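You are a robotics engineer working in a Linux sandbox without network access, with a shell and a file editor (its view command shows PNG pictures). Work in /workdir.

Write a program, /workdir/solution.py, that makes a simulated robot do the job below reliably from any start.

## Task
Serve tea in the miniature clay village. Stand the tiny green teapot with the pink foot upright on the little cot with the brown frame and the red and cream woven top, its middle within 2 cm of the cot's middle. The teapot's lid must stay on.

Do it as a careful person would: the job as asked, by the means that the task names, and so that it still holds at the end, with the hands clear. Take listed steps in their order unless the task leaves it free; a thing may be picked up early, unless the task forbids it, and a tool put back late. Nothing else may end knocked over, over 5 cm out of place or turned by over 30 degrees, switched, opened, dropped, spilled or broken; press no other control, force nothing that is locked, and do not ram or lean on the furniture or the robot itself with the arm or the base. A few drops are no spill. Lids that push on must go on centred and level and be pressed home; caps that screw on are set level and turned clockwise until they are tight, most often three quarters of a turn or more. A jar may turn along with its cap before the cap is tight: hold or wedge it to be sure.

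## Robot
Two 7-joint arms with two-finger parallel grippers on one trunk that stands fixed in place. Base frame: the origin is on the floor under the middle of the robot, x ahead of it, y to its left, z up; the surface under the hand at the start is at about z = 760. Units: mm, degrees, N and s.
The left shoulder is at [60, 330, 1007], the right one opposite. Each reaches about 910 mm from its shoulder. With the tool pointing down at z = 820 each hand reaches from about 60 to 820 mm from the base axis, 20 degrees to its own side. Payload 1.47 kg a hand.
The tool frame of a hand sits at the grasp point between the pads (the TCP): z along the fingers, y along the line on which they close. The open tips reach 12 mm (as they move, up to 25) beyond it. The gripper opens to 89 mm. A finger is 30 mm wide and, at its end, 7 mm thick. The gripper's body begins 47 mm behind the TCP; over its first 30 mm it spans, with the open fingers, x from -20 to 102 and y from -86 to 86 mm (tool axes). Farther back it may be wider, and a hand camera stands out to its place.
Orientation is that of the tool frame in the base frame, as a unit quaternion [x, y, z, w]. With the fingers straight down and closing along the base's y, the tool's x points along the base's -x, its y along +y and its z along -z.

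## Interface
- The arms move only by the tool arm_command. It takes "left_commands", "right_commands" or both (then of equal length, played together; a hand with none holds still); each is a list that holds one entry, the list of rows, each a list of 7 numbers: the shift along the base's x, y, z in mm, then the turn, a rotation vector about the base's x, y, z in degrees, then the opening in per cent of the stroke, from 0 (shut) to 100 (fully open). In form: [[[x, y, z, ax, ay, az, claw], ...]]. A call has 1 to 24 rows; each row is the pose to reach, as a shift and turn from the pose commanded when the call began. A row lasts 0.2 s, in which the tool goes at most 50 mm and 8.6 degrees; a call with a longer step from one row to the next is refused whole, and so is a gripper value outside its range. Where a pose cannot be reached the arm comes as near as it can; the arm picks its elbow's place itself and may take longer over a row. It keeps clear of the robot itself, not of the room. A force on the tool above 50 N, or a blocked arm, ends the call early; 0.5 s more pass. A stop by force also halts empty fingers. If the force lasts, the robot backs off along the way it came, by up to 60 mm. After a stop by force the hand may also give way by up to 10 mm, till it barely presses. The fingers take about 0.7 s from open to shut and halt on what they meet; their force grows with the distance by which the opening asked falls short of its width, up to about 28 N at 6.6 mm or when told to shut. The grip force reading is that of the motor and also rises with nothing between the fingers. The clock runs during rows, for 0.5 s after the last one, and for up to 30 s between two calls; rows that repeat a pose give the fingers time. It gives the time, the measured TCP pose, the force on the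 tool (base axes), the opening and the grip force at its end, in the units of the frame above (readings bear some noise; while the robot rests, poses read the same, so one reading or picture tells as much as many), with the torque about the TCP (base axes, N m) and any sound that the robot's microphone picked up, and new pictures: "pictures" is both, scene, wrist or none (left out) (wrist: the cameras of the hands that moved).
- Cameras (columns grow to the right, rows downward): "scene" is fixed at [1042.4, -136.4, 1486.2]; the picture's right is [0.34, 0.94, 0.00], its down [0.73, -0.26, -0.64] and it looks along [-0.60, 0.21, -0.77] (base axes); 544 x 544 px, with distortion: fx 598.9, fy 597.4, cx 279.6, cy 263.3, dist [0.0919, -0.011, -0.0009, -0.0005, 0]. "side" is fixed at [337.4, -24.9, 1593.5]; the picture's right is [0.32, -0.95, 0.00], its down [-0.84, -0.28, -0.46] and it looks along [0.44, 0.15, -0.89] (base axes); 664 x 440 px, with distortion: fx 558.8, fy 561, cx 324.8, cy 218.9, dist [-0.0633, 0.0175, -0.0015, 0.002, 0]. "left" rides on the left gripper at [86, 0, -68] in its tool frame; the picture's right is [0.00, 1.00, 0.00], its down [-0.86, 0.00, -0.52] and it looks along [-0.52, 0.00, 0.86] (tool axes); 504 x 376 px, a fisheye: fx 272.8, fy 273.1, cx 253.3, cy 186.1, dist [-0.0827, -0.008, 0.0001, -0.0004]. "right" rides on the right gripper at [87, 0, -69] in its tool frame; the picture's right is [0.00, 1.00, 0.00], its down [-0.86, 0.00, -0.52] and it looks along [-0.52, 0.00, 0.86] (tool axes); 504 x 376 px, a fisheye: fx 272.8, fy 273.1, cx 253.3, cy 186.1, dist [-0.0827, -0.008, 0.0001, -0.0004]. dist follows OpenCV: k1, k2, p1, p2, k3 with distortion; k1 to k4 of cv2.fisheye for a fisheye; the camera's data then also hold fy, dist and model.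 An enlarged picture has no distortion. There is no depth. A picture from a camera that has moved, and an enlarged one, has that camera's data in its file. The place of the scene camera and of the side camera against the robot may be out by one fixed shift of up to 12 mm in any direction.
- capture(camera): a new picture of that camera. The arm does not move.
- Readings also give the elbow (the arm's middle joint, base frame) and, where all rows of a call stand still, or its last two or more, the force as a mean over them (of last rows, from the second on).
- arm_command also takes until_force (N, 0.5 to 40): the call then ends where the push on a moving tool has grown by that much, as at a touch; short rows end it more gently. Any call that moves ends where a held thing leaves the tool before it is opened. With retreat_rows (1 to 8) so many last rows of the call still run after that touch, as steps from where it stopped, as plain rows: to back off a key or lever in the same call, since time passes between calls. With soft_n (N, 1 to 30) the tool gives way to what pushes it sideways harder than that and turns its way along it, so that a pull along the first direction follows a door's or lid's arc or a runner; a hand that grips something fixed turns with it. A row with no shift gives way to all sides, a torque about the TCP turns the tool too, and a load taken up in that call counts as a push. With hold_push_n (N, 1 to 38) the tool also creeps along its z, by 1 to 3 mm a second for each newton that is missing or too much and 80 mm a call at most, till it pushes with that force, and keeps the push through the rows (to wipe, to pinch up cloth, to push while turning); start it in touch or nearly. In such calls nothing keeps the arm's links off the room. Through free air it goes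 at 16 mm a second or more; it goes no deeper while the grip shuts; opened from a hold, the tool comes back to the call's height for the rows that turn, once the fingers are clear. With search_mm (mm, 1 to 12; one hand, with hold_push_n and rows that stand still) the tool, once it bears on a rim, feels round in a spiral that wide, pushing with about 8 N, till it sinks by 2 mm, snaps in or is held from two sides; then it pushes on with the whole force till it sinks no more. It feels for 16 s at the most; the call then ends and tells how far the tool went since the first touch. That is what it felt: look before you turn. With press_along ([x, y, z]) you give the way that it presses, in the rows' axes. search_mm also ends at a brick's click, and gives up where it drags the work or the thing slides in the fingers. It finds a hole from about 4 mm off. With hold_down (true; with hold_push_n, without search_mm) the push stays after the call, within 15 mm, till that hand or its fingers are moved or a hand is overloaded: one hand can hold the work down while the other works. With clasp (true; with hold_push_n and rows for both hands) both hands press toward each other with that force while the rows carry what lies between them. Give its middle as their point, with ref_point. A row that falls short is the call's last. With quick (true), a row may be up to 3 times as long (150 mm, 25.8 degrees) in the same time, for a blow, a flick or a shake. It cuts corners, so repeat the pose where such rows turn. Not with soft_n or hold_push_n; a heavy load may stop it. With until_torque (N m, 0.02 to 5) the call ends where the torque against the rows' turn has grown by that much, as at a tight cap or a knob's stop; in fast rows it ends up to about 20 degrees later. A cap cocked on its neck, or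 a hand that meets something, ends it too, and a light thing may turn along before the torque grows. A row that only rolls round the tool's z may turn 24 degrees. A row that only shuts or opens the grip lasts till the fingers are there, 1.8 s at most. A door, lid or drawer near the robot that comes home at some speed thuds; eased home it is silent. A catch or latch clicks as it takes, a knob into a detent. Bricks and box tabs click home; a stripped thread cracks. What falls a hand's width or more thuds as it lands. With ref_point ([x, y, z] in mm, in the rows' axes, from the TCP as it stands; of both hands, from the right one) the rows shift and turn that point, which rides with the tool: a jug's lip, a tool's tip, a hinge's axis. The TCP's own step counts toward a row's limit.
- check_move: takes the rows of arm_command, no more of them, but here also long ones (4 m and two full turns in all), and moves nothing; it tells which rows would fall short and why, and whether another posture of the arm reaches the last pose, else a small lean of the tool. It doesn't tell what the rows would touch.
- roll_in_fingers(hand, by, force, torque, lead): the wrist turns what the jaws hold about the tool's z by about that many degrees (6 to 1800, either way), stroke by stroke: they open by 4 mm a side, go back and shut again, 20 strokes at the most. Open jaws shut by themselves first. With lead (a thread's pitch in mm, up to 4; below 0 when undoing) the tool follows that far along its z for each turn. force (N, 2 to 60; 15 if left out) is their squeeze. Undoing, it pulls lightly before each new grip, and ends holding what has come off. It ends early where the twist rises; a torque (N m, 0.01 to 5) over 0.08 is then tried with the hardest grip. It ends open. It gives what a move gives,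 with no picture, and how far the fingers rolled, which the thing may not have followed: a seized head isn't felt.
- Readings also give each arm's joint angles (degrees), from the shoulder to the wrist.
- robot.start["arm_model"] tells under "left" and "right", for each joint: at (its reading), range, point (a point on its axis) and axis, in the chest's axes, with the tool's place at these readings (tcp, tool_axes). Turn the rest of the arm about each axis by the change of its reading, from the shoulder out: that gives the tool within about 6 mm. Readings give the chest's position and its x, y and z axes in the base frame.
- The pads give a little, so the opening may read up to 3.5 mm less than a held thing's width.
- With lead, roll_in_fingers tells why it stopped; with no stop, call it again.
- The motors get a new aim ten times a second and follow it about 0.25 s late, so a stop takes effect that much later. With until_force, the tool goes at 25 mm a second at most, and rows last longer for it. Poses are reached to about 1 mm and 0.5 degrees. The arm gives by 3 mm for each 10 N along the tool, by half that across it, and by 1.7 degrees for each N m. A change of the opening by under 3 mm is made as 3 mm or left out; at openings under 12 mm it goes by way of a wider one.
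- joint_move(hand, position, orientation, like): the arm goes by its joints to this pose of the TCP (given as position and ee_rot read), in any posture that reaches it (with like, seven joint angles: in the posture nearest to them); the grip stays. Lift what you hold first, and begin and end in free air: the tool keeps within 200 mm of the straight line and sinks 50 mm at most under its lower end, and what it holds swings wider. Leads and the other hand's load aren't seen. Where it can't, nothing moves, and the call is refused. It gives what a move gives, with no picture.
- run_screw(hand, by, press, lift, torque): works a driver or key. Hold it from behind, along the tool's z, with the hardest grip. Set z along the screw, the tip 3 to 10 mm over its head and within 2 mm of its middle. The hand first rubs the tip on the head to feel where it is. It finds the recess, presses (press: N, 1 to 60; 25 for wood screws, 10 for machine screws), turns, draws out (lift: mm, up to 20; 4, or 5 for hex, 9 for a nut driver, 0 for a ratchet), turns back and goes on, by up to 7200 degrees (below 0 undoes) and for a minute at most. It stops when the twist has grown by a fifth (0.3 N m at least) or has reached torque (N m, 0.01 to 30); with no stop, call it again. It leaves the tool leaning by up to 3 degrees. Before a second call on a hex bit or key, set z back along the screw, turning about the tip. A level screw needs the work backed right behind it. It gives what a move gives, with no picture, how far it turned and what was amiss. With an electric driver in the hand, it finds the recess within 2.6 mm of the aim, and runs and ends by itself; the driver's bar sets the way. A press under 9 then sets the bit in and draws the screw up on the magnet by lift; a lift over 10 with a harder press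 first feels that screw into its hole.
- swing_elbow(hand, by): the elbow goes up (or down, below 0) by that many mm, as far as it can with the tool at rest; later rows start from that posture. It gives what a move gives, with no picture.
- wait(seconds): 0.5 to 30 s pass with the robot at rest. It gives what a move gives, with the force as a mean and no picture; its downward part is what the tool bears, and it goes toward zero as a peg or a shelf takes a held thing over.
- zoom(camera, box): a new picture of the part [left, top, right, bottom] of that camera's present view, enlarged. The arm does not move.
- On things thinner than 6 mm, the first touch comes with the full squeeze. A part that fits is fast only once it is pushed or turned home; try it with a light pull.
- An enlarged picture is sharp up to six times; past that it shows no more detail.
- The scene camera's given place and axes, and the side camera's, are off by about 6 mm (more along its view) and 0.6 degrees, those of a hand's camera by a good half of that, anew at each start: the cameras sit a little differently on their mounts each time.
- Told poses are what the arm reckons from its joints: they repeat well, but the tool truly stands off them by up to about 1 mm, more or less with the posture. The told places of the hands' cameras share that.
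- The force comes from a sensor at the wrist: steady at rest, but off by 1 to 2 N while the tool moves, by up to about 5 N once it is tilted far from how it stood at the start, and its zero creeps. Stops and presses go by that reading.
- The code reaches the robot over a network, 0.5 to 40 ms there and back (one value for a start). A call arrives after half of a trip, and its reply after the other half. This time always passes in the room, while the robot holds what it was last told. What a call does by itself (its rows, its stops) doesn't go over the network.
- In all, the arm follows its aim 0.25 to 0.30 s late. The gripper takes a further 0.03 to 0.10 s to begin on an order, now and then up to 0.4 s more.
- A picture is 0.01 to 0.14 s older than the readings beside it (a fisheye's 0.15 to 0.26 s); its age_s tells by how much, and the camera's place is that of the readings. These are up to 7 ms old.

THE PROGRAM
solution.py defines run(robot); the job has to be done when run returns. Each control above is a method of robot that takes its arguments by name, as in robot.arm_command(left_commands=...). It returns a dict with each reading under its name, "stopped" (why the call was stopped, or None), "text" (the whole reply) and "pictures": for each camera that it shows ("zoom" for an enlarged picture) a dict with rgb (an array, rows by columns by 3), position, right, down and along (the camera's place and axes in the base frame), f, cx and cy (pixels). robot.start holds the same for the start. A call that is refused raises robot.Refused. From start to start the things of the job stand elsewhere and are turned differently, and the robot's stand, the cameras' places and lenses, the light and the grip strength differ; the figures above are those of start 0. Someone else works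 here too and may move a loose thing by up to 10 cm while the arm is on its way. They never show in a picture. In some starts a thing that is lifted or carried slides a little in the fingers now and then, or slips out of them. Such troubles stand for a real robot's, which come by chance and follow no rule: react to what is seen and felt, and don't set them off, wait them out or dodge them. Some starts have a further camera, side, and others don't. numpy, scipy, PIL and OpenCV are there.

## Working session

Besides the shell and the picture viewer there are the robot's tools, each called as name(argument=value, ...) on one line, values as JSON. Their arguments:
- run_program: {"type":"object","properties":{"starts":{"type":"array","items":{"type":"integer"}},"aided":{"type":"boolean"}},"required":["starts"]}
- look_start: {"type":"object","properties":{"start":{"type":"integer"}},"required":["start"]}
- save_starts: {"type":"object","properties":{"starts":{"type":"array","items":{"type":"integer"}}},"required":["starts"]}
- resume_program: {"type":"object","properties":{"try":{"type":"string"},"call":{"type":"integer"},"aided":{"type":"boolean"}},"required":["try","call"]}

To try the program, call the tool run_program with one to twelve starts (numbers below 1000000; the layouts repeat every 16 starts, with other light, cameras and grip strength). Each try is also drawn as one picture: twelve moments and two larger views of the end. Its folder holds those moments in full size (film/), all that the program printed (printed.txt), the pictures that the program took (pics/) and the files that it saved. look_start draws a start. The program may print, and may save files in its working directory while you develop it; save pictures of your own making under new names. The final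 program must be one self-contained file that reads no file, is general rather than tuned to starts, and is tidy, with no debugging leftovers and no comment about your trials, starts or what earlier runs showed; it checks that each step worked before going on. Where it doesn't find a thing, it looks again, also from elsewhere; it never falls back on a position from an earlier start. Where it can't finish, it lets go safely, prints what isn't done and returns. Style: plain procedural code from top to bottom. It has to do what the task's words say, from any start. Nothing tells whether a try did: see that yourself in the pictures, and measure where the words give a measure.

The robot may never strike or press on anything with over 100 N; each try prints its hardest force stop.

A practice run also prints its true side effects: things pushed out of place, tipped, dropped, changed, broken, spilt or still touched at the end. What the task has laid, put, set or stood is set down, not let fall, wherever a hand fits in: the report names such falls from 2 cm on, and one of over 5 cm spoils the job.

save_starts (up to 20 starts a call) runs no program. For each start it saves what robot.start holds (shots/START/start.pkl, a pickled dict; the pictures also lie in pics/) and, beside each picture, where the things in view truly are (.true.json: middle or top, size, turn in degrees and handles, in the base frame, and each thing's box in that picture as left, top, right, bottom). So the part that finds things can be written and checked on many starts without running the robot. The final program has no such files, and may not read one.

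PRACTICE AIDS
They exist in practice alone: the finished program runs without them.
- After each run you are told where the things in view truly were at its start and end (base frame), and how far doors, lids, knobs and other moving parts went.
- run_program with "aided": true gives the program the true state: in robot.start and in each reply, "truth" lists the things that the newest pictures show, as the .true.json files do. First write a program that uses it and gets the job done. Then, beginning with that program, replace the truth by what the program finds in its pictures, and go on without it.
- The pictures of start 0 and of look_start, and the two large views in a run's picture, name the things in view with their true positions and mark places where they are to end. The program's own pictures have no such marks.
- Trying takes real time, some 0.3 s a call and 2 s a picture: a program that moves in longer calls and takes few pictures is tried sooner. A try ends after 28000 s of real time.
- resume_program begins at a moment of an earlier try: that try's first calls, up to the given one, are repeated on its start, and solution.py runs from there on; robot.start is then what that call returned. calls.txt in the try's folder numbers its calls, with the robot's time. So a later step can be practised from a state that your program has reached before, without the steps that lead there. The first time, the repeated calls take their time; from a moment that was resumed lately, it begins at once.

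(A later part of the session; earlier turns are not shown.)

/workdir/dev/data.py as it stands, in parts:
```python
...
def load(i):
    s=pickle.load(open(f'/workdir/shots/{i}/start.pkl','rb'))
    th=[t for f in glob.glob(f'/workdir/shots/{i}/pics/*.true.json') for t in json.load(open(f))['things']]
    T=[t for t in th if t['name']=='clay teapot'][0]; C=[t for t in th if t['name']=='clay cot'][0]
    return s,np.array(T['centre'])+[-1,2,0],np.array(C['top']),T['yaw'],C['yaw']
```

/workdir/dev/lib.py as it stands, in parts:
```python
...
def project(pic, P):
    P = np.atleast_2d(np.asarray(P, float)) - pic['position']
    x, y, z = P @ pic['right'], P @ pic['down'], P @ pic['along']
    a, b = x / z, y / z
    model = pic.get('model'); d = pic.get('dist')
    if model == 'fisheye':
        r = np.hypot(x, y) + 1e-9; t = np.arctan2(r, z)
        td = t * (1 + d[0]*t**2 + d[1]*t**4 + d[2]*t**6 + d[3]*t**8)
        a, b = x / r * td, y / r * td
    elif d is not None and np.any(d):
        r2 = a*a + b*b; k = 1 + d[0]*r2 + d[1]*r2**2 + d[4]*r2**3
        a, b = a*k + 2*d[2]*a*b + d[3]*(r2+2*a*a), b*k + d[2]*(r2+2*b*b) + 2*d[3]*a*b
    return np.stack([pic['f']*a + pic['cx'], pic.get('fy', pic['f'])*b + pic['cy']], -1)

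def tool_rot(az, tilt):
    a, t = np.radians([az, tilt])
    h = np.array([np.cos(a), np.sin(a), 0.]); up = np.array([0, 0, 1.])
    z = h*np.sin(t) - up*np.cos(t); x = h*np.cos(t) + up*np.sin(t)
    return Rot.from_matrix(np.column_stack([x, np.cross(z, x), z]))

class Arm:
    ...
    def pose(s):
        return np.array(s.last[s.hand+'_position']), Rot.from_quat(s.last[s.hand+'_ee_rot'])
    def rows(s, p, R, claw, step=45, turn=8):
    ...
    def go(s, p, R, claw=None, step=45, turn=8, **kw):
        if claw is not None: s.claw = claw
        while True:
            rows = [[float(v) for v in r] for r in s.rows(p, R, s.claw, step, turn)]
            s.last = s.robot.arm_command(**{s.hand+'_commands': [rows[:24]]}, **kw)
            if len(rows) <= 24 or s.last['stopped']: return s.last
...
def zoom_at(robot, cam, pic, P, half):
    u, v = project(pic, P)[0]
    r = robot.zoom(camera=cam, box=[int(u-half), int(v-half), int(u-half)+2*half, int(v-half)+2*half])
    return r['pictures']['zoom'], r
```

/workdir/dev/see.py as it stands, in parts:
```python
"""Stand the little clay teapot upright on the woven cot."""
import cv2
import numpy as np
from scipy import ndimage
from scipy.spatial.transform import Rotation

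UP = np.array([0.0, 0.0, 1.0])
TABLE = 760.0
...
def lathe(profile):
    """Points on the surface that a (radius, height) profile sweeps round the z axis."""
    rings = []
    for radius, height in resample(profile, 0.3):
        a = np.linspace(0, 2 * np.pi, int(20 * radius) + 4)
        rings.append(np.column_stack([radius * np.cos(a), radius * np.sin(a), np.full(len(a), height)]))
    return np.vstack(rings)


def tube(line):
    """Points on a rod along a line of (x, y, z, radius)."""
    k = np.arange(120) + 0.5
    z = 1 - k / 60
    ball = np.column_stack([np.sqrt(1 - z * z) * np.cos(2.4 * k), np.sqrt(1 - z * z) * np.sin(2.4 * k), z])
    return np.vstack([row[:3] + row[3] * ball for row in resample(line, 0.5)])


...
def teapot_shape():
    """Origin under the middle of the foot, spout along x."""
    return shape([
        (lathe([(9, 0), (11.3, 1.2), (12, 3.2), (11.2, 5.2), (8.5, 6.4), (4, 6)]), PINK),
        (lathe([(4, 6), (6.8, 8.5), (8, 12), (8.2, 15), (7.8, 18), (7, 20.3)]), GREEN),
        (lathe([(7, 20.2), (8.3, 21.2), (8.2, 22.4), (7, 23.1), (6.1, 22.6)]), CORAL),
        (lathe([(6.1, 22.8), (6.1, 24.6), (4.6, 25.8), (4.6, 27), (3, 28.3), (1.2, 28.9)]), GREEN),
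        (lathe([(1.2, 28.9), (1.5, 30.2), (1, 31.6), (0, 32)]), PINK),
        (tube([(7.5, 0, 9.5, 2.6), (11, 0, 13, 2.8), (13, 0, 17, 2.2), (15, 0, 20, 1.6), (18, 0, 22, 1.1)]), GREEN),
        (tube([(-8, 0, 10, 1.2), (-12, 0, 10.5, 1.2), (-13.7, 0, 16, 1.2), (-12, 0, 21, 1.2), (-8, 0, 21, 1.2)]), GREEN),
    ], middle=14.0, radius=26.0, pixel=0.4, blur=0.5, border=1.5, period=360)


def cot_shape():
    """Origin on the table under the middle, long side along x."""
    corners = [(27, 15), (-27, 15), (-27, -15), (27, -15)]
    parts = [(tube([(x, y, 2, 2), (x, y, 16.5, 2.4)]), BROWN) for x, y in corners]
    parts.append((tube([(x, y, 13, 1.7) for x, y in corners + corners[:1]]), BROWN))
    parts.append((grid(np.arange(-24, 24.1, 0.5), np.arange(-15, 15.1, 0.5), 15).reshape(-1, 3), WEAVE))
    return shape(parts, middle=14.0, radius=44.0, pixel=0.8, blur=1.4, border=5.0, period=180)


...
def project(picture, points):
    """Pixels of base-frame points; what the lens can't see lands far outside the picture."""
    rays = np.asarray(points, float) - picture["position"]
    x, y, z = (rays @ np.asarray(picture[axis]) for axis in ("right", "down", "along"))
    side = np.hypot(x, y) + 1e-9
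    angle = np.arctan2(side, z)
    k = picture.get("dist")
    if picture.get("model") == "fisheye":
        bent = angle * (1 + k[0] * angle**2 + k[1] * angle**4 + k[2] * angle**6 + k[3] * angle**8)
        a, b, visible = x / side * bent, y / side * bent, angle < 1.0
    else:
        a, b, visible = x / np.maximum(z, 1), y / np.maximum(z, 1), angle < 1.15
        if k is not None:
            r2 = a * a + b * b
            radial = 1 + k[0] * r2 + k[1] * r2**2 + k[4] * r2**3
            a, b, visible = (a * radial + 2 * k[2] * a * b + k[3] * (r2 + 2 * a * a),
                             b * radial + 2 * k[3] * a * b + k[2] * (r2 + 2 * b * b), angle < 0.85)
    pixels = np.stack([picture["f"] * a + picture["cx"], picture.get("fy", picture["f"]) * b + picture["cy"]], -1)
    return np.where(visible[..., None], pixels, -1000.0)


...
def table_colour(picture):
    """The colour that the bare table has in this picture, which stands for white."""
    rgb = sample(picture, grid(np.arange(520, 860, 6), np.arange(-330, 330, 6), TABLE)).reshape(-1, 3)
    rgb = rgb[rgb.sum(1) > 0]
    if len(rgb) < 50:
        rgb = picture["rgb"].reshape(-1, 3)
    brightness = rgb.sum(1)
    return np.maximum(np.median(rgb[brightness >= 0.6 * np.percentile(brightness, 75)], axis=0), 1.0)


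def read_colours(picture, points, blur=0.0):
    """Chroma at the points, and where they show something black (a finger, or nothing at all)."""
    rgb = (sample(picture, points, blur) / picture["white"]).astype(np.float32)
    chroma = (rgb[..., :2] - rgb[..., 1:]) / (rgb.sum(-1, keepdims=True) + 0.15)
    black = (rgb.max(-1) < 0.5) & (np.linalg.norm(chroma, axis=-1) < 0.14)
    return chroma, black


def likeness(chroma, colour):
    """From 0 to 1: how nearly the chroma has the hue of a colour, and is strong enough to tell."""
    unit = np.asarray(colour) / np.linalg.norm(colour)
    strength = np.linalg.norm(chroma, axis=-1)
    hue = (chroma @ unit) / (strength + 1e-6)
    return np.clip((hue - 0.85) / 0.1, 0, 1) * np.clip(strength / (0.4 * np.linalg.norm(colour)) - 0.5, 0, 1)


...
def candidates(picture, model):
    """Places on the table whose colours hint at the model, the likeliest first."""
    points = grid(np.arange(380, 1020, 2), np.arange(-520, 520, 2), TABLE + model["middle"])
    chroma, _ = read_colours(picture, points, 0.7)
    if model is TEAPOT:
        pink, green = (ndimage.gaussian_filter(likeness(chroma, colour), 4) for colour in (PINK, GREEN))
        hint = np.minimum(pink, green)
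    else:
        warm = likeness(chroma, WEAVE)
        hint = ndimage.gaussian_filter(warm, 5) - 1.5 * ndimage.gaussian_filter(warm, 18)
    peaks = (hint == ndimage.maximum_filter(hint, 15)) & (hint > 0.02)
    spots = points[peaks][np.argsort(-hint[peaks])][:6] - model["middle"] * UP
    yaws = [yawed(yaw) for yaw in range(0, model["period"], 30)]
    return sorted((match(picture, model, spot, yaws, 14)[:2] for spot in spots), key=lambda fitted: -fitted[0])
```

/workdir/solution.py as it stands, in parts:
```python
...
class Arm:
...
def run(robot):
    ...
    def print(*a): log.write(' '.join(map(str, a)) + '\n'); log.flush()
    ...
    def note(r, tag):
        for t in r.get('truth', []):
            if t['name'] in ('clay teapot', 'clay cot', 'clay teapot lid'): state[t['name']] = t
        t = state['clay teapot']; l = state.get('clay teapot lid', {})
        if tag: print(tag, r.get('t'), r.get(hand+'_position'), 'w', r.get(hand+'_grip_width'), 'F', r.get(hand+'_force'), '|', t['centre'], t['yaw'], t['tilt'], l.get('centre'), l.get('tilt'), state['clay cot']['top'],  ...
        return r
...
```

```bash
cd /workdir; cat > dev/main.py <<'EOF'
"""Stand the little clay teapot upright on the woven cot.

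The hands lean forward with their cameras on top, so that the cameras look down between the
fingers. The fingers' lowest corners take the teapot by its belly, just above the foot and clear
of the lid. A hand's place is given as a stance (x, y, z, heading, lean), where x, y, z is the
place at which the foot of a held teapot would be.
"""
import cv2
import numpy as np
from scipy import ndimage
from scipy.spatial.transform import Rotation

UP = np.array([0.0, 0.0, 1.0])
TABLE = 760.0
COT_TOP = TABLE + 15.3
SIDES = {"left": 1, "right": -1}

# Colours as (red - green, green - blue) over the brightness; the bare table is (0, 0).
PINK, GREEN, CORAL = (0.51, -0.22), (0.07, 0.25), (0.33, 0.03)
BROWN, WEAVE = (0.24, 0.10), (0.14, 0.05)

FINGER_CORNER = np.array([-15.0, 0.0, 25.0])  # tool frame
GRIP_HEIGHT = 8.0  # of that corner over the underside of the foot
OPEN, GRIP = 42.0, 15.0  # per cent; GRIP is narrower than the belly but wider than the lid
CARRY = TABLE + 27.0  # clears the cot's posts
MAP_X, MAP_Y = np.arange(300.0, 1020.0, 3.0), np.arange(-560.0, 560.0, 3.0)


class Unfinished(Exception):
    """The job can't be taken any further."""


# ---------------------------------------------------------------- shapes

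def grid(xs, ys, z):
    x, y = np.meshgrid(xs, ys, indexing="ij")
    return np.stack([x, y, np.full(x.shape, float(z))], -1)


def yawed(degrees):
    return Rotation.from_euler("z", degrees, degrees=True)


def resample(line, step):
    line = np.asarray(line, float)
    run_length = np.r_[0, np.cumsum(np.linalg.norm(np.diff(line, axis=0), axis=1))]
    at = np.linspace(0, run_length[-1], int(run_length[-1] / step) + 2)
    return np.column_stack([np.interp(at, run_length, column) for column in line.T])


def lathe(profile):
    """Points on the surface that a (radius, height) profile sweeps round the z axis."""
    rings = []
    for radius, height in resample(profile, 0.3):
        a = np.linspace(0, 2 * np.pi, int(20 * radius) + 4)
        rings.append(np.column_stack([radius * np.cos(a), radius * np.sin(a), np.full(len(a), height)]))
    return np.vstack(rings)


def tube(line):
    """Points on a rod along a line of (x, y, z, radius)."""
    k = np.arange(120) + 0.5
    z = 1 - k / 60
    ball = np.column_stack([np.sqrt(1 - z * z) * np.cos(2.4 * k), np.sqrt(1 - z * z) * np.sin(2.4 * k), z])
    return np.vstack([row[:3] + row[3] * ball for row in resample(line, 0.5)])


def shape(parts, **sizes):
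    """A model from (name, colour, points) parts; label 0 is the table round it."""
    return dict(sizes,
                names=["table"] + [name for name, _, _ in parts],
                palette=np.array([(0, 0)] + [colour for _, colour, _ in parts], np.float32),
                points=np.vstack([points for _, _, points in parts]),
                labels=np.concatenate([np.full(len(part[2]), k + 1) for k, part in enumerate(parts)]))


def teapot_shape():
    """Origin under the middle of the foot, spout along x."""
    spout = [(7.5, 0, 9.5, 2.6), (11, 0, 13, 2.8), (13, 0, 17, 2.2), (15, 0, 20, 1.6), (18, 0, 22, 1.1)]
    handle = [(-8, 0, 10, 1.2), (-12, 0, 10.5, 1.2), (-13.7, 0, 16, 1.2), (-12, 0, 21, 1.2), (-8, 0, 21, 1.2)]
    return shape([
        ("foot", PINK, lathe([(9, 0), (11.3, 1.2), (12, 3.2), (11.2, 5.2), (8.5, 6.4), (4, 6)])),
        ("belly", GREEN, lathe([(4, 6), (6.8, 8.5), (8, 12), (8.2, 15), (7.8, 18), (7, 20.3)])),
        ("rim", CORAL, lathe([(7, 20.2), (8.3, 21.2), (8.2, 22.4), (7, 23.1), (6.1, 22.6)])),
        ("lid", GREEN, lathe([(6.1, 22.8), (6.1, 24.6), (4.6, 25.8), (4.6, 27), (3, 28.3), (1.2, 28.9)])),
        ("knob", PINK, lathe([(1.2, 28.9), (1.5, 30.2), (1, 31.6), (0, 32)])),
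        ("spout", GREEN, tube(spout)),
        ("handle", GREEN, tube(handle)),
    ], name="teapot", middle=14.0, radius=26.0, pixel=0.4, blur=0.5, border=1.5, period=360)


def cot_shape():
    """Origin on the table under the middle, long side along x."""
    corners = [(27, 15), (-27, 15), (-27, -15), (27, -15)]
    return shape([
        ("posts", BROWN, np.vstack([tube([(x, y, 2, 2), (x, y, 16.5, 2.4)]) for x, y in corners])),
        ("frame", BROWN, tube([(x, y, 13, 1.7) for x, y in corners + corners[:1]])),
        ("weave", WEAVE, grid(np.arange(-24, 24.1, 0.5), np.arange(-15, 15.1, 0.5), 15).reshape(-1, 3)),
    ], name="cot", middle=14.0, radius=44.0, pixel=0.8, blur=1.4, border=5.0, period=180)


def hand_shape():
    """Tool-frame points on the underside of the half open hand: fingers, links, body and its box."""
    strips = [([(15, 25), (-15, 25), (-15, 8)], 26), ([(-15, 8), (-15, -10)], 30), ([(-18, -10), (-20, -50)], 56),
              ([(-20, -50), (-38, -120), (-45, -200)], 52), ([(-30, -76), (-57, -78), (-57, -122)], 18)]
    return np.array([(x, y, z) for line, half in strips for x, z in resample(line, 6)
                     for y in np.linspace(-half, half, half // 3)])


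TEAPOT, COT, HAND = teapot_shape(), cot_shape(), hand_shape()


# ---------------------------------------------------------------- reading pictures

def project(picture, points):
    """Pixels of base-frame points; what the lens can't see lands far outside the picture."""
    rays = np.asarray(points, float) - picture["position"]
    x, y, z = (rays @ np.asarray(picture[axis]) for axis in ("right", "down", "along"))
    side = np.hypot(x, y) + 1e-9
    angle = np.arctan2(side, z)
    k = picture.get("dist")
    a, b, widest = x / np.maximum(z, 1), y / np.maximum(z, 1), 1.15
    if picture.get("model") == "fisheye":
        bent = angle * (1 + k[0] * angle**2 + k[1] * angle**4 + k[2] * angle**6 + k[3] * angle**8)
        a, b, widest = x / side * bent, y / side * bent, 1.0
    elif k is not None:
        r2 = a * a + b * b
        radial = 1 + k[0] * r2 + k[1] * r2**2 + k[4] * r2**3
        a, b, widest = (a * radial + 2 * k[2] * a * b + k[3] * (r2 + 2 * a * a),
                        b * radial + 2 * k[3] * a * b + k[2] * (r2 + 2 * b * b), 0.85)
    pixels = np.stack([picture["f"] * a + picture["cx"], picture.get("fy", picture["f"]) * b + picture["cy"]], -1)
    return np.where((angle < widest)[..., None], pixels, -1000.0)


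def sample(picture, points, blur=0.0):
    """The picture's colours at a 2-D array of points, black where it doesn't show them."""
    rgb = picture["rgb"].astype(np.float32)
    if blur > 0.4:
        rgb = cv2.GaussianBlur(rgb, (0, 0), blur)
    pixels = project(picture, points).astype(np.float32)
    return cv2.remap(rgb, pixels[..., 0], pixels[..., 1], cv2.INTER_LINEAR)


def table_colour(picture):
    """The colour that the bare table has in this picture, which stands for white."""
    rgb = sample(picture, grid(np.arange(520, 860, 6), np.arange(-330, 330, 6), TABLE)).reshape(-1, 3)
    rgb = rgb[rgb.sum(1) > 0]
    if len(rgb) < 50:
        rgb = picture["rgb"].reshape(-1, 3)
    brightness = rgb.sum(1)
    return np.maximum(np.median(rgb[brightness >= 0.6 * np.percentile(brightness, 75)], axis=0), 1.0)


def read_colours(picture, points, blur=0.0):
    """Chroma at the points, and where they show something black (a finger, or nothing at all)."""
    rgb = (sample(picture, points, blur) / picture["white"]).astype(np.float32)
    chroma = (rgb[..., :2] - rgb[..., 1:]) / (rgb.sum(-1, keepdims=True) + 0.15)
    black = (rgb.max(-1) < 0.5) & (np.linalg.norm(chroma, axis=-1) < 0.14)
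    return chroma, black


def likeness(chroma, colour):
    """From 0 to 1: how nearly the chroma has the hue of a colour, and is strong enough to tell."""
    size = np.linalg.norm(colour)
    strength = np.linalg.norm(chroma, axis=-1)
    hue = chroma @ np.asarray(colour) / (size * strength + 1e-6)
    return np.clip((hue - 0.78) / 0.15, 0, 1) * np.clip(3 * strength / size - 0.5, 0, 1)


def painted_out(picture, model, thing, colour):
    """A copy of the picture with a thing painted over."""
    pixels = project(picture, yawed(thing["yaw"]).apply(model["points"][::20]) + thing["spot"])
    pixels = pixels[pixels[:, 0] > -1000]
    rgb = np.ascontiguousarray(picture["rgb"]).copy()
    if len(pixels):
        outline = cv2.convexHull(np.rint(pixels).astype(np.int32))
        colour = [float(value) for value in colour]
        cv2.fillConvexPoly(rgb, outline, colour)
        cv2.polylines(rgb, [outline], True, colour, 7)
    return dict(picture, rgb=rgb)


def facing_plane(picture, model, spot, half):
    """A square of points through the model's middle that faces the camera, and its axes."""
    middle = spot + model["middle"] * UP
    along = middle - picture["position"]
    along /= np.linalg.norm(along)
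    across = np.cross(picture["down"], along)
    across /= np.linalg.norm(across)
    down = np.cross(along, across)
    steps = np.arange(-half, half + 1) * model["pixel"]
    return middle + steps[None, :, None] * across + steps[:, None, None] * down, np.array([down, across, along])


def render(picture, model, spot, turn, axes):
    """Which part of the model the camera would see at each point of the facing plane."""
    half = int(model["radius"] / model["pixel"])
    sight = spot + model["middle"] * UP - picture["position"]
    rays = (turn.apply(model["points"] - model["middle"] * UP) + sight) @ axes.T
    order = np.argsort(-rays[:, 2])
    cells = np.rint(rays[order, :2] / rays[order, 2:] * np.linalg.norm(sight) / model["pixel"]).astype(int)
    cells = np.clip(cells + half, 0, 2 * half)
    labels = np.zeros((2 * half + 1, 2 * half + 1), np.uint8)
    labels[cells[:, 0], cells[:, 1]] = model["labels"][order]
    return labels


def match(picture, model, spot, turns, span, least_shown=0.7):
    """Slide the model over the picture in each turn, up to span mm from spot, leaving out what is black.

    Returns the best correlation, the model's origin there (as high as spot) and the index of the turn.
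    """
    eye, pixel = picture["position"], model["pixel"]
    half = int(model["radius"] / pixel)
    plane, axes = facing_plane(picture, model, spot, half + int(span / pixel))
    source_pixel = np.linalg.norm(spot - eye) / picture["f"]
    chroma, black = read_colours(picture, plane, model["blur"] / source_pixel)
    shown = (~black).astype(np.float32)
    chroma *= shown[..., None]
    energy = (chroma**2).sum(-1)
    blur = np.hypot(model["blur"], 0.7 * source_pixel) / pixel
    border = cv2.getStructuringElement(cv2.MORPH_ELLIPSE, (2 * int(model["border"] / pixel) + 1,) * 2)
    best = (-1.0, spot, 0)
    for index, turn in enumerate(turns):
        labels = render(picture, model, spot, turn, axes)
        mask = cv2.dilate((labels > 0).astype(np.float32), border)
        image = cv2.GaussianBlur(model["palette"][labels], (0, 0), blur) * mask[..., None]
        own = (image**2).sum(-1)
        least = least_shown * own.sum()
        seen = np.maximum(cv2.matchTemplate(energy, mask, cv2.TM_CCORR), 0.2 * least)
        expected = np.maximum(cv2.matchTemplate(shown, own, cv2.TM_CCORR), least)
        score = cv2.matchTemplate(chroma, image, cv2.TM_CCORR) / np.sqrt(seen * expected)
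        row, column = np.unravel_index(score.argmax(), score.shape)
        if score[row, column] > best[0]:
            ray = plane[row + half, column + half] - eye
            middle = eye + ray * (spot[2] + model["middle"] - eye[2]) / ray[2]
            best = (float(score[row, column]), middle - model["middle"] * UP, index)
    return best


def part_colours(picture, model, spot, turn):
    """The chroma that the picture shows on each part of the model."""
    plane, axes = facing_plane(picture, model, spot, int(model["radius"] / model["pixel"]))
    chroma, black = read_colours(picture, plane, 1.0)
    labels = render(picture, model, spot, turn, axes)
    return {name: chroma[(labels == label) & ~black] for label, name in enumerate(model["names"])}


def share(chroma, colour):
    return float(likeness(chroma, colour).mean()) if len(chroma) else 0.0


def recognise(picture, model, spot, span, least_shown=0.7):
    """The thing standing upright near spot (its spot and yaw), or None if the picture doesn't show it."""
    yaws = np.arange(0, model["period"], 15.0)
    _, spot, index = match(picture, model, spot, [yawed(yaw) for yaw in yaws], span, least_shown)
    yaws = yaws[index] + np.arange(-9, 10, 3.0)
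    score, spot, index = match(picture, model, spot, [yawed(yaw) for yaw in yaws], 4, least_shown)
    parts = part_colours(picture, model, spot, yawed(yaws[index]))
    thing = {"spot": spot, "yaw": yaws[index], "eye": picture["position"]}
    if model is TEAPOT:
        thing["lid_on"] = share(parts["knob"], PINK) > 0.2 and share(parts["lid"], GREEN) > 0.5
        green = np.vstack([parts["belly"], parts["lid"], parts["spout"]])
        genuine = score > 0.86 and share(parts["foot"], PINK) > 0.6 and share(green, GREEN) > 0.5
        LOG("pot", score, spot, yaws[index], share(parts["foot"], PINK), share(green, GREEN), share(parts["knob"], PINK), share(parts["lid"], GREEN), genuine)
    else:
        redness = parts["weave"] @ np.array([1.0, -1.0])
        cream, red = np.percentile(redness, [20, 85]) if len(redness) > 100 else (0, 0)
        genuine = score > 0.8 and red - cream > 0.1 and cream < 0.35 * red
        LOG("cot", score, spot, yaws[index], cream, red, len(redness), genuine)
    return thing if genuine else None


def candidates(picture, model):
    """Places on the table whose colours hint at the model, the likeliest first."""
    points = grid(np.arange(380, 1020, 2), np.arange(-520, 520, 2), TABLE + model["middle"])
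    chroma, _ = read_colours(picture, points)
    if model is TEAPOT:
        pink, green = (ndimage.gaussian_filter(likeness(chroma, colour), 4) for colour in (PINK, GREEN))
        hint = np.sqrt(pink * green)
    else:
        warm = likeness(chroma, WEAVE)
        hint = ndimage.gaussian_filter(warm, 5) - 1.5 * ndimage.gaussian_filter(warm, 18)
    peaks = (hint == ndimage.maximum_filter(hint, 15)) & (hint > 0.015)
    spots = points[peaks][np.argsort(-hint[peaks])][:20] - model["middle"] * UP
    turns = [yawed(yaw) for yaw in range(0, 180, 180 if model is TEAPOT else 30)]
    fits = sorted((match(picture, model, spot, turns, 14) for spot in spots), key=lambda fit: -fit[0])
    return [spot for score, spot, _ in fits if score > 0.6]


def height_map(pictures, leave_out):
    """How high things may stand over the table: what is coloured or black in all the pictures."""
    levels = np.arange(3.0, 100.0, 4.0)
    filled = np.ones((len(levels), len(MAP_X), len(MAP_Y)), bool)
    shown = np.zeros_like(filled)
    for picture in pictures:
        for model, thing in leave_out:
            picture = painted_out(picture, model, thing, picture["white"])
        for k, level in enumerate(levels):
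            points = grid(MAP_X, MAP_Y, TABLE + level)
            chroma, black = read_colours(picture, points)
            coloured = np.linalg.norm(chroma, axis=-1) > 0.13
            filled[k] &= coloured | black
            shown[k] |= coloured
    labels, _ = ndimage.label(filled)
    standing = np.intersect1d(labels[:3], labels[filled & shown])
    heights = (np.isin(labels, standing) * levels[:, None, None]).max(0)
    return ndimage.maximum_filter(heights, 5)


def camera_shift(picture, position, rotation, width):
    """How far a hand's camera sits off its told place (tool axes), from where it shows the fingertips."""
    across, ahead = np.arange(-38, 38, 0.2), np.arange(2, 42, 0.2)
    upper_face = grid(across, ahead, 15)[..., [2, 0, 1]]
    brightness = sample(picture, upper_face @ rotation.as_matrix().T + position).mean(-1)
    dark, light = np.percentile(brightness, [3, 60])
    labels, _ = ndimage.label(brightness < (dark + light) / 2)
    corners = []
    for side in (-1, 1):
        roots = labels[np.abs(across - side * (width / 2 + 3)) < 6, 0]
        if not roots.any():
            return None
        finger = labels == np.bincount(roots[roots > 0]).argmax()
        length = np.where(finger, ahead, 0).max(1)
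        tip = np.median(length[length > length.max() - 1.5])
        end = finger[:, (ahead > tip - 12) & (ahead < tip - 3)]
        if not end.any():
            return None
        corners.append((15, side * np.median(np.where(end, side * across[:, None], -99).max(0)), tip))
    first, second = np.array(corners)
    told = rotation.inv().apply(picture["position"] - position)
    scale = (width + 13.2) / max(second[1] - first[1], 1)
    shift = np.array([15, 0, 24]) - scale * ((first + second) / 2 - told) - told
    LOG("shift", shift, first[2] - second[2])
    return shift if abs(first[2] - second[2]) < 2 and np.linalg.norm(shift) < 18 else None


# ---------------------------------------------------------------- planning

def stance_at(spot, heading, lean, up=0.0, back=0.0):
    return np.r_[spot + up * UP - yawed(heading).apply([back, 0, 0]), heading, lean]


def tool_pose(stance):
    rotation = Rotation.from_euler("ZYX", [stance[3], -stance[4], 180], degrees=True)
    return stance[:3] + GRIP_HEIGHT * UP - rotation.apply(FINGER_CORNER), rotation


def spare_reach(hand, stance):
    """How many mm the arm has left before it is stretched out."""
    position, rotation = tool_pose(stance)
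    flange = rotation.inv().apply(position - [60, 330 * SIDES[hand], 1007]) - [0, 0, 247]
    return 649 - np.hypot(flange[2], np.hypot(flange[0], flange[1]) - 76)


def crowding(heights, stance, holding=False):
    """By how many mm the hand at this stance would have to rise to stay well clear of other things."""
    position, rotation = tool_pose(stance)
    points = rotation.apply(HAND) + position
    if holding:
        points = np.vstack([points, grid(np.arange(-14, 15, 7), np.arange(-14, 15, 7), 0).reshape(-1, 3) + stance[:3]])
    rows = np.clip(np.searchsorted(MAP_X, points[:, 0]), 0, len(MAP_X) - 1)
    columns = np.clip(np.searchsorted(MAP_Y, points[:, 1]), 0, len(MAP_Y) - 1)
    below = heights[rows, columns]
    return float(np.max(np.where(below > 0, TABLE + below + 4 - points[:, 2], 0), initial=0))


def best_heading(hand, spot, lean, heights, axis, slack):
    """Cost and heading of the stance at spot that is in reach, clear of things and most nearly along axis."""
    outward = np.degrees(np.arctan2(spot[1] - 330 * SIDES[hand], spot[0] - 60))
    options = [(np.inf, outward)]
    for heading in outward + np.arange(-45, 46, 3):
        stance = stance_at(spot, heading, lean)
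        spare = spare_reach(hand, stance)
        askew = abs((heading - axis + 90) % 180 - 90)
        if spare > 7 and askew < 3 * slack:
            cost = (askew / slack)**2 + max(0, 20 - spare) / 8 + crowding(heights, stance) / 3
            options.append((cost + abs(heading - outward) / 100, heading))
    return min(options)


def plan_grasp(teapot, cot, heights):
    """Hand, heading and lean: along the spout, and with a hand that also reaches the cot if there is one."""
    options = []
    for hand in SIDES:
        for lean in (40, 44, 48, 52, 56, 60):
            cost, heading = best_heading(hand, teapot["spot"], lean, heights["grasp"], teapot["yaw"], 19)
            onward, _ = best_heading(hand, np.r_[cot["spot"][:2], COT_TOP], lean, heights["carry"], heading, 90)
            options.append((cost + min(onward, 8) + ((lean - 46) / 10)**2, hand, heading, lean))
    cost, hand, heading, lean = min(options)
    LOG("plan", cost, hand, heading, lean, crowding(heights["grasp"], stance_at(teapot["spot"], heading, lean)), spare_reach(hand, stance_at(teapot["spot"], heading, lean)))
    if cost == np.inf:
        raise Unfinished("neither hand can get a safe hold of the teapot")
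    return hand, heading, lean


def bare_spot(heights, cot):
    """A free place on the table, in the middle where both hands reach it."""
    room = 3 * ndimage.distance_transform_edt(heights == 0)
    points = grid(MAP_X, MAP_Y, TABLE)
    room = np.minimum(room, np.linalg.norm(points - cot["spot"], axis=-1) - 35)
    merit = np.minimum(room, 80) - 0.3 * np.linalg.norm(points - [660, 0, TABLE], axis=-1)
    return points[np.unravel_index(merit.argmax(), merit.shape)]


def seated(teapot, cot):
    """The teapot's place along its line of sight: on the cot where that falls on it, else on the table."""
    eye = teapot["eye"] - TEAPOT["middle"] * UP
    ray = teapot["spot"] - eye
    on_cot, on_table = (eye + ray * (level - eye[2]) / ray[2] for level in (COT_TOP, TABLE))
    offset = yawed(-cot["yaw"]).apply(on_cot - cot["spot"])
    return dict(teapot, spot=on_cot if abs(offset[0]) < 28 and abs(offset[1]) < 17 else on_table)


def apart(first, second):
    return float(np.linalg.norm(first[:2] - second[:2]))


# ---------------------------------------------------------------- moving

def measured_pose(job, hand):
    return np.array(job["now"][hand + "_position"], float), Rotation.from_quat(job["now"][hand + "_ee_rot"])


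def measured_stance(job, hand):
    position, rotation = measured_pose(job, hand)
    heading, pitch, _ = rotation.as_euler("ZYX", degrees=True)
    return np.r_[position + rotation.apply(FINGER_CORNER) - GRIP_HEIGHT * UP, heading, -pitch]


def send(job, hand, rows, **stops):
    """Run the rows; True if they ran to their end."""
    rows = [[float(value) for value in row] for row in rows]
    job["now"] = job["robot"].arm_command(**{hand + "_commands": [rows]}, **stops)
    return not job["now"]["stopped"]


def glide(job, hand, goal, step=30.0, **stops):
    """Go straight to a stance, easing in and out, at about step mm a row; False if stopped on the way."""
    start = measured_stance(job, hand)
    length = max(np.linalg.norm(goal[:3] - start[:3]), 6 * np.linalg.norm(goal[3:] - start[3:]))
    shares = np.linspace(0, 1, int(length / step) + 3)[1:]
    shares = np.r_[(1 - np.cos(np.pi * shares)) / 2, 1]
    for first in range(0, len(shares), 24):
        position, rotation = measured_pose(job, hand)
        poses = [tool_pose(start + part * (goal - start)) for part in shares[first:first + 24]]
        rows = [[*(p - position), *(r * rotation.inv()).as_rotvec(degrees=True), job["claw"][hand]] for p, r in poses]
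        if not send(job, hand, rows, **stops):
            return False
    return True


def arrive(job, hand, goal, step=30.0, **stops):
    """Glide to a stance and trim what is left; True once the hand is there."""
    for _ in range(3):
        if not glide(job, hand, goal, step, **stops):
            return False
        error = np.abs(measured_stance(job, hand) - goal).max()
        if error < 0.9:
            break
    return error < 2.0


def rise_to(job, hand, level, step=15.0):
    stance = measured_stance(job, hand)
    return stance[2] > level - 1 or glide(job, hand, np.r_[stance[:2], level, stance[3:]], step)


def swing(job, hand, goal):
    """Go to a stance high over the table by the joints."""
    position, rotation = tool_pose(goal)
    job["now"] = job["robot"].joint_move(hand=hand, position=position.tolist(), orientation=rotation.as_quat().tolist())


def set_fingers(job, hand, claw, rows):
    openings = np.linspace(job["claw"][hand], claw, rows + 1)[1:]
    job["claw"][hand] = claw
    send(job, hand, [[0, 0, 0, 0, 0, 0, opening] for opening in [*openings, claw]])


def holding(job, hand):
    return job["claw"][hand] == GRIP and 15 < job["now"][hand + "_grip_width"] < 27


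def lower_to_touch(job, hand, lowest):
    """Creep down until something bears the load; False if nothing has by the lowest level."""
    touched_at = np.inf
    for _ in range(12):
        level = measured_stance(job, hand)[2]
        if level < lowest + 1:
            break
        rows = [[0, 0, -down, 0, 0, 0, job["claw"][hand]] for down in np.arange(1.0, min(level - lowest + 1, 24.5))]
        if not send(job, hand, rows, until_force=2.5):
            level = measured_stance(job, hand)[2]
            if not holding(job, hand):
                break
            if touched_at - level < 1.0:
                return True
            touched_at = level
    return False


def let_go(job, hand):
    set_fingers(job, hand, OPEN, 5)
    rise_to(job, hand, measured_stance(job, hand)[2] + 45, 8.0)


# ---------------------------------------------------------------- looking

def calibrated(job, camera, picture):
    position = np.array(picture["position"], float)
    if camera in job["shift"]:
        position += measured_pose(job, camera)[1].apply(job["shift"][camera])
    return dict(picture, position=position)


def look(job, camera):
    picture = calibrated(job, camera, job["robot"].capture(camera=camera)["pictures"][camera])
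    return dict(picture, white=table_colour(picture))


def look_closely(job, camera, model, spot, span, picture=None):
    """An enlarged picture of the surroundings of spot, or None if the camera doesn't show it."""
    picture = picture or look(job, camera)
    size = np.array(picture["rgb"].shape[1::-1])
    pixel = project(picture, spot + model["middle"] * UP)
    if (pixel < 0).any() or (pixel > size).any():
        return None
    half = int(np.clip(picture["f"] * (model["radius"] + span) / np.linalg.norm(spot - picture["position"]), 30, 170))
    corner = np.clip(pixel - half, 0, size - 2 * half).astype(int)
    reply = job["robot"].zoom(camera=camera, box=[*corner.tolist(), *(corner + 2 * half).tolist()])
    return dict(calibrated(job, camera, reply["pictures"]["zoom"]), white=picture["white"])


def check(job, camera, model, spot, span, picture=None):
    """The thing, if the camera shows it within span mm of spot."""
    enlarged = look_closely(job, camera, model, spot, span, picture)
    return enlarged and recognise(enlarged, model, spot, span)


def search(job, model, pictures=None):
    """Look for the thing with one camera after the other."""
    for camera in job["cameras"]:
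        picture = (pictures or {}).get(camera) or look(job, camera)
        for spot in candidates(picture, model)[:3]:
            thing = check(job, camera, model, spot, 12, picture)
            if thing:
                return thing
    return None


def lookout(hand, number=0):
    x, y, z, heading, lean = [(490, 260, 975, -35, 52), (600, 200, 930, -20, 45), (520, 330, 950, 0, 45)][number]
    return np.array([x, y * SIDES[hand], z, heading * SIDES[hand], lean], float)


def withdraw(job, hand, number=0):
    goal = lookout(hand, number)
    if np.abs(measured_stance(job, hand) - goal).max() > 5:
        rise_to(job, hand, TABLE + 120)
        if not glide(job, hand, goal):
            raise Unfinished("the %s hand was stopped on its way back" % hand)


def get_ready(job, hand):
    """Bring a hand to its lookout, and find out there how its camera sits on it."""
    swing(job, hand, lookout(hand))
    set_fingers(job, hand, OPEN, 2)
    for aside in (0, 50, -50, 100):
        if aside:
            glide(job, hand, lookout(hand) + [0, aside, 0, 0, 0])
        shift = camera_shift(look(job, hand), *measured_pose(job, hand), job["now"][hand + "_grip_width"])
        if shift is not None:
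            job["shift"][hand] = shift
            return
    raise Unfinished("the %s camera doesn't show its fingertips clearly" % hand)


def survey(job):
    """Find the teapot and the cot, and map what else stands about."""
    for number in range(3):
        for hand in SIDES:
            withdraw(job, hand, number)
        pictures = {hand: look(job, hand) for hand in SIDES}
        teapot, cot = search(job, TEAPOT, pictures), search(job, COT, pictures)
        if teapot and cot:
            break
    else:
        raise Unfinished("the cot is not to be seen" if teapot else "the teapot is not to be seen standing upright")
    teapot = seated(teapot, cot)
    heights = {"carry": height_map(pictures.values(), [(TEAPOT, teapot), (COT, cot)])}
    on_table = teapot["spot"][2] < TABLE + 1
    heights["grasp"] = height_map(pictures.values(), [(TEAPOT, teapot)]) if on_table else heights["carry"]
    KEEP("survey", pictures=pictures, teapot=teapot, cot=cot, heights=heights)
    for hand in SIDES:
        withdraw(job, hand)
    return teapot, cot, heights


def held_teapot(job, hand, yaw):
    """Where the teapot sits in the fingers: its offset along the heading and its forward tilt, and a picture."""
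    stance = measured_stance(job, hand)
    picture = look_closely(job, hand, COT, stance[:3], 6)
    yaws = stance[3] + yaw + np.arange(-40, 41, 10)
    _, spot, index = match(picture, TEAPOT, stance[:3], [yawed(value) for value in yaws], 12, 0.4)
    sideways = yawed(stance[3]).apply([0, 1, 0])
    tilts = np.arange(-36, 37, 3.0)
    turns = [Rotation.from_rotvec(tilt * sideways, degrees=True) * yawed(yaws[index]) for tilt in tilts]
    score, spot, best = match(picture, TEAPOT, spot, turns, 6, 0.4)
    LOG("held", score, yawed(-stance[3]).apply(spot - stance[:3]), yaws[index] - stance[3], tilts[best])
    return {"spot": spot, "yaw": yaws[index], "tilt": tilts[best], "seen": score > 0.75}, picture


# ---------------------------------------------------------------- the job

def pick_up(job, hand, teapot, cot, heading, lean):
    """Close in on the teapot, looking at each stage, and take it; None if it has moved or isn't held."""
    planned = teapot["spot"]
    for up, back, span in ((120, 50, 30), (42, 15, 10)):
        goal = stance_at(teapot["spot"], heading, lean, up, back)
        if not glide(job, hand, goal, 25):
            return None
        teapot = check(job, hand, TEAPOT, teapot["spot"], span)
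        if not teapot:
            return None
        teapot = seated(teapot, cot)
        if apart(teapot["spot"], planned) > 22:
            return None
    if not arrive(job, hand, stance_at(teapot["spot"], heading, lean, 28), 10):
        return None
    for _ in range(2):
        teapot = check(job, hand, TEAPOT, teapot["spot"], 8)
        if not teapot or apart(teapot["spot"], measured_stance(job, hand)) > 5:
            return None
        if not arrive(job, hand, stance_at(teapot["spot"], heading, lean), 7):
            return None
    set_fingers(job, hand, GRIP, 6)
    return teapot if holding(job, hand) else None


def carry(job, hand, goal, heights):
    """Take the teapot to over goal, no higher than the way there calls for."""
    start = measured_stance(job, hand)
    start[2] = goal[2] = CARRY
    extra = max(crowding(heights, stance, True) for stance in np.linspace(start, goal, 25))
    LOG("carry", extra)
    if not rise_to(job, hand, CARRY + extra, 6):
        return False
    if not glide(job, hand, goal + [0, 0, extra, 0, 0], 14):
        return False
    goal[2] += crowding(heights, goal, True)
    return (extra < 2 or glide(job, hand, goal, 10)) and holding(job, hand)


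def put_on_cot(job, hand, teapot, cot, heights):
    """Bring the teapot over the cot and lower it till the cot bears it; False if that didn't come about."""
    lean = measured_stance(job, hand)[4]
    yaw = teapot["yaw"] - measured_stance(job, hand)[3]
    for _ in range(4):
        top = np.r_[cot["spot"][:2], COT_TOP]
        cost, heading = best_heading(hand, top, lean, heights, cot["yaw"], 60)
        if cost == np.inf or not carry(job, hand, stance_at(top, heading, lean, back=60), heights):
            return False
        seen = check(job, hand, COT, cot["spot"], 22)
        if not seen:
            cot = search(job, COT)
            if not cot:
                return False
            continue
        cot = seen
        if not arrive(job, hand, stance_at(cot["spot"], heading, lean, CARRY - TABLE), 10):
            return False
        held, picture = held_teapot(job, hand, yaw)
        if not (held["seen"] and holding(job, hand)):
            return False
        beneath = recognise(painted_out(picture, TEAPOT, held, (0, 0, 0)), COT, cot["spot"], 12, 0.15)
        if not beneath or apart(beneath["spot"], cot["spot"]) > 6:
            continue
        if lower_to_touch(job, hand, COT_TOP - 5):
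            return True
        if not holding(job, hand):
            return False
    return False


def put_on_table(job, hand, cot, heights):
    """Stand the teapot on a free place, from where either hand can take it anew."""
    stance = measured_stance(job, hand)
    spot = bare_spot(heights, cot)
    _, heading = best_heading(hand, spot, stance[4], heights, stance[3], 90)
    if carry(job, hand, stance_at(spot, heading, stance[4]), heights):
        lower_to_touch(job, hand, TABLE - 5)


def served(job, hand, cot):
    """Draw the hand well clear and see whether the teapot stands in the middle of the cot."""
    stance = measured_stance(job, hand)
    glide(job, hand, stance_at(cot["spot"], stance[3], stance[4], 125, 45), 20)
    top = np.r_[cot["spot"][:2], COT_TOP]
    picture = look_closely(job, hand, COT, cot["spot"], 12)
    teapot = picture and recognise(picture, TEAPOT, top, 20)
    cot = teapot and recognise(painted_out(picture, TEAPOT, teapot, (0, 0, 0)), COT, cot["spot"], 12, 0.3)
    if not cot:
        return False
    if not teapot["lid_on"]:
        raise Unfinished("the teapot is on the cot, but its lid isn't on")
    LOG("served", apart(teapot["spot"], cot["spot"]))
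    return apart(teapot["spot"], cot["spot"]) < 10


def try_to_serve(job):
    teapot, cot, heights = survey(job)
    hand, heading, lean = plan_grasp(teapot, cot, heights)
    teapot = pick_up(job, hand, teapot, cot, heading, lean)
    placed = teapot and put_on_cot(job, hand, teapot, cot, heights["carry"])
    if not placed and holding(job, hand):
        put_on_table(job, hand, cot, heights["carry"])
    let_go(job, hand)
    return placed and served(job, hand, cot)


def give_up(job):
    """Set down whatever is held and open the fingers."""
    for hand in SIDES:
        if job["claw"][hand] == GRIP:
            lower_to_touch(job, hand, TABLE - 5)
            let_go(job, hand)


def run(robot):
    job = {"robot": robot, "now": robot.start, "claw": dict.fromkeys(SIDES, 100.0), "shift": {},
           "cameras": [name for name in ("left", "right", "scene", "side") if name in robot.start["pictures"]]}
    try:
        for hand in SIDES:
            get_ready(job, hand)
        for _ in range(6):
            if try_to_serve(job):
                print("The teapot stands on the cot with its lid on.")
                return
        raise Unfinished("the teapot doesn't stand in the middle of the cot")
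    except (Unfinished, robot.Refused) as reason:
        print("Not done:", reason)
        give_up(job)
EOF
cat > dev/hooks.py <<'EOF'


import pickle as _pickle
_log = []
def _fmt(v):
    if isinstance(v, np.ndarray): return "[" + ",".join("%.1f" % x for x in v) + "]"
    if isinstance(v, (float, np.floating)): return "%.2f" % v
    return str(v)
def LOG(*a):
    with open("log.txt", "a") as f: f.write(" ".join(map(_fmt, a)) + "\n")
def KEEP(name, **kw):
    _log.append(1); _pickle.dump(kw, open("%s%d.pkl" % (name, len(_log)), "wb"))
class _Spy:
    def __init__(s, r): s.r, s.start, s.Refused, s.n, s.white = r, r.start, r.Refused, 0, None
    def __getattr__(s, name):
        def call(**kw):
            s.n += 1
            try: out = getattr(s.r, name)(**kw)
            except s.r.Refused as e: LOG("#%d" % s.n, name, "REFUSED", e); raise
            hand = kw.get("hand") or ("left" if "left_commands" in kw else "right" if "right_commands" in kw else None)
            tr = {t["name"]: t for t in out.get("truth", [])}
            t, c, l = tr.get("clay teapot"), tr.get("clay cot"), tr.get("clay teapot lid")
            tt = "TRUE %s %s %s %s" % (t and (t["centre"], t["yaw"], t["tilt"]), l and l["centre"], c and c["top"], c and c["yaw"]) if tr else ""
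            if hand: LOG("#%d" % s.n, name, hand, out["t"], measured_stance({"now": out}, hand), "w", out[hand + "_grip_width"], "F", out[hand + "_force"], out.get("sound", ""), (out["stopped"] or "")[:110])
            else: LOG("#%d" % s.n, name, kw.get("camera"), tt.replace(".0", ""))
            return out
        return call
_run = run
def run(robot):
    _run(_Spy(robot))
EOF
cat > dev/build.sh <<'EOF'
#!/bin/bash
cd /workdir
if [ "$1" = final ]; then grep -v -E '^\s*(LOG|KEEP)\(' dev/main.py > solution.py; else cat dev/main.py dev/hooks.py $2 > solution.py; fi
python3 -c "import ast;ast.parse(open('solution.py').read())"
EOF
chmod +x dev/build.sh; dev/build.sh dev
cat > dev/t4.py <<'EOF'
import sys,glob,pickle; sys.path.insert(0,'dev')
import main; from main import *
from lib import tool_rot
print((tool_pose(np.array([0,0,0,-30,48.]))[1]*tool_rot(-30,48).inv()).magnitude())
L=[]; main.LOG=lambda *a: L.append(a)
f=lambda a: ' '.join('%.2f'%x for x in a if isinstance(x,(float,np.floating)))
for d in sorted(glob.glob('runs/00[89]_start*')):
    o=pickle.load(open(d+'/views.pkl','rb')); line=d[9:]
    def Z(k):
        z=o[k]['zoom']; z['white']=table_colour(o[k]['full']); return z
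    C=np.array(o['hover']['truth']['clay cot']['top'])-[0,0,15]
    recognise(Z('scene_cot'),COT,C,25); line+=' |sc '+f(L[-1][1:2]+L[-1][4:])
    c=recognise(Z('standoff'),COT,C,12); line+=' |so '+f(L[-1][1:2]+L[-1][4:])
    recognise(Z('after'),TEAPOT,C+[0,0,15.3],12); line+=' |pot '+f(L[-1][1:2]+L[-1][4:])
    recognise(Z('after'),COT,C,12); line+=' |cot '+f(L[-1][1:2]+L[-1][4:])
    p,q,w=o['hover']['pose']; job={'now':{'left_position':p,'left_ee_rot':q}}
    main.look_closely=lambda *a: Z('hover')
    h,pic=held_teapot(job,'left',-86-measured_stance(job,'left')[3]); line+=' |held %.2f %d'%(L[-1][1],L[-1][-1])
    recognise(painted_out(pic,TEAPOT,h,(0,0,0)),COT,C,12,.15); line+=' |ben '+f(L[-1][1:2]+L[-1][4:])+' d%.1f'%apart(L[-1][2],c['spot'])
    print(line)
EOF
python3 dev/t4.py
```

```text
1.9141791241147513e-16
start0 |sc 0.96 -0.05 0.37 |so 0.93 -0.04 0.35 |pot 0.92 0.83 0.82 0.81 0.84 |cot 0.81 -0.04 0.45 |held 0.89 0 |ben 0.87 -0.03 0.33 d4.0
start10 |sc 0.96 -0.04 0.36 |so 0.95 -0.05 0.38 |pot 0.92 0.92 0.88 0.66 0.88 |cot 0.79 -0.06 0.46 |held 0.92 0 |ben 0.92 -0.04 0.36 d1.2
start1 |sc 0.96 -0.05 0.40 |so 0.95 -0.05 0.37 |pot 0.93 0.95 0.94 0.86 0.97 |cot 0.80 -0.06 0.48 |held 0.91 0 |ben 0.90 -0.05 0.34 d1.7
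start11 |sc 0.95 -0.05 0.37 |so 0.95 -0.05 0.35 |pot 0.95 0.95 0.92 0.90 0.95 |cot 0.81 -0.05 0.47 |held 0.92 0 |ben 0.92 -0.05 0.30 d0.8
start12 |sc 0.96 -0.05 0.39 |so 0.96 -0.04 0.37 |pot 0.94 0.94 0.93 0.92 0.95 |cot 0.82 -0.05 0.47 |held 0.92 0 |ben 0.93 -0.04 0.36 d2.5
start13 |sc 0.95 -0.05 0.35 |so 0.96 -0.05 0.36 |pot 0.94 0.94 0.92 0.93 0.96 |cot 0.82 -0.05 0.48 |held 0.91 0 |ben 0.93 -0.04 0.34 d1.8
start2 |sc 0.94 -0.05 0.38 |so 0.95 -0.05 0.38 |pot 0.94 0.93 0.93 0.93 0.95 |cot 0.81 -0.05 0.49 |held 0.90 0 |ben 0.91 -0.04 0.36 d1.1
start3 |sc 0.96 -0.05 0.37 |so 0.91 -0.04 0.35 |pot 0.92 0.85 0.84 0.84 0.85 |cot 0.80 -0.05 0.47 |held 0.88 0 |ben 0.84 -0.04 0.31 d3.3
start4 |sc 0.96 -0.04 0.40 |so 0.95 -0.04 0.36 |pot 0.93 0.93 0.92 0.83 0.93 |cot 0.82 -0.05 0.48 |held 0.92 0 |ben 0.92 -0.04 0.34 d0.8
start5 |sc 0.93 -0.12 0.38 |so 0.95 -0.04 0.38 |pot 0.94 0.92 0.89 0.81 0.92 |cot 0.81 -0.05 0.47 |held 0.90 0 |ben 0.90 -0.04 0.36 d1.7
start6 |sc 0.97 -0.05 0.35 |so 0.96 -0.05 0.39 |pot 0.94 0.94 0.90 0.83 0.92 |cot 0.84 -0.05 0.48 |held 0.89 0 |ben 0.94 -0.04 0.38 d0.8
start7 |sc 0.94 -0.05 0.37 |so 0.96 -0.05 0.39 |pot 0.94 0.94 0.93 0.84 0.94 |cot 0.82 -0.05 0.51 |held 0.92 0 |ben 0.92 -0.04 0.38 d0.8
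start8 |sc 0.96 -0.05 0.32 |so 0.95 -0.04 0.35 |pot 0.95 0.95 0.93 0.89 0.94 |cot 0.83 -0.05 0.47 |held 0.92 0 |ben 0.94 -0.04 0.34 d1.6
start9 |sc 0.95 -0.05 0.39 |so 0.94 -0.05 0.33 |pot 0.94 0.93 0.90 0.85 0.94 |cot 0.79 -0.06 0.47 |held 0.91 0 |ben 0.89 -0.05 0.30 d1.3
```

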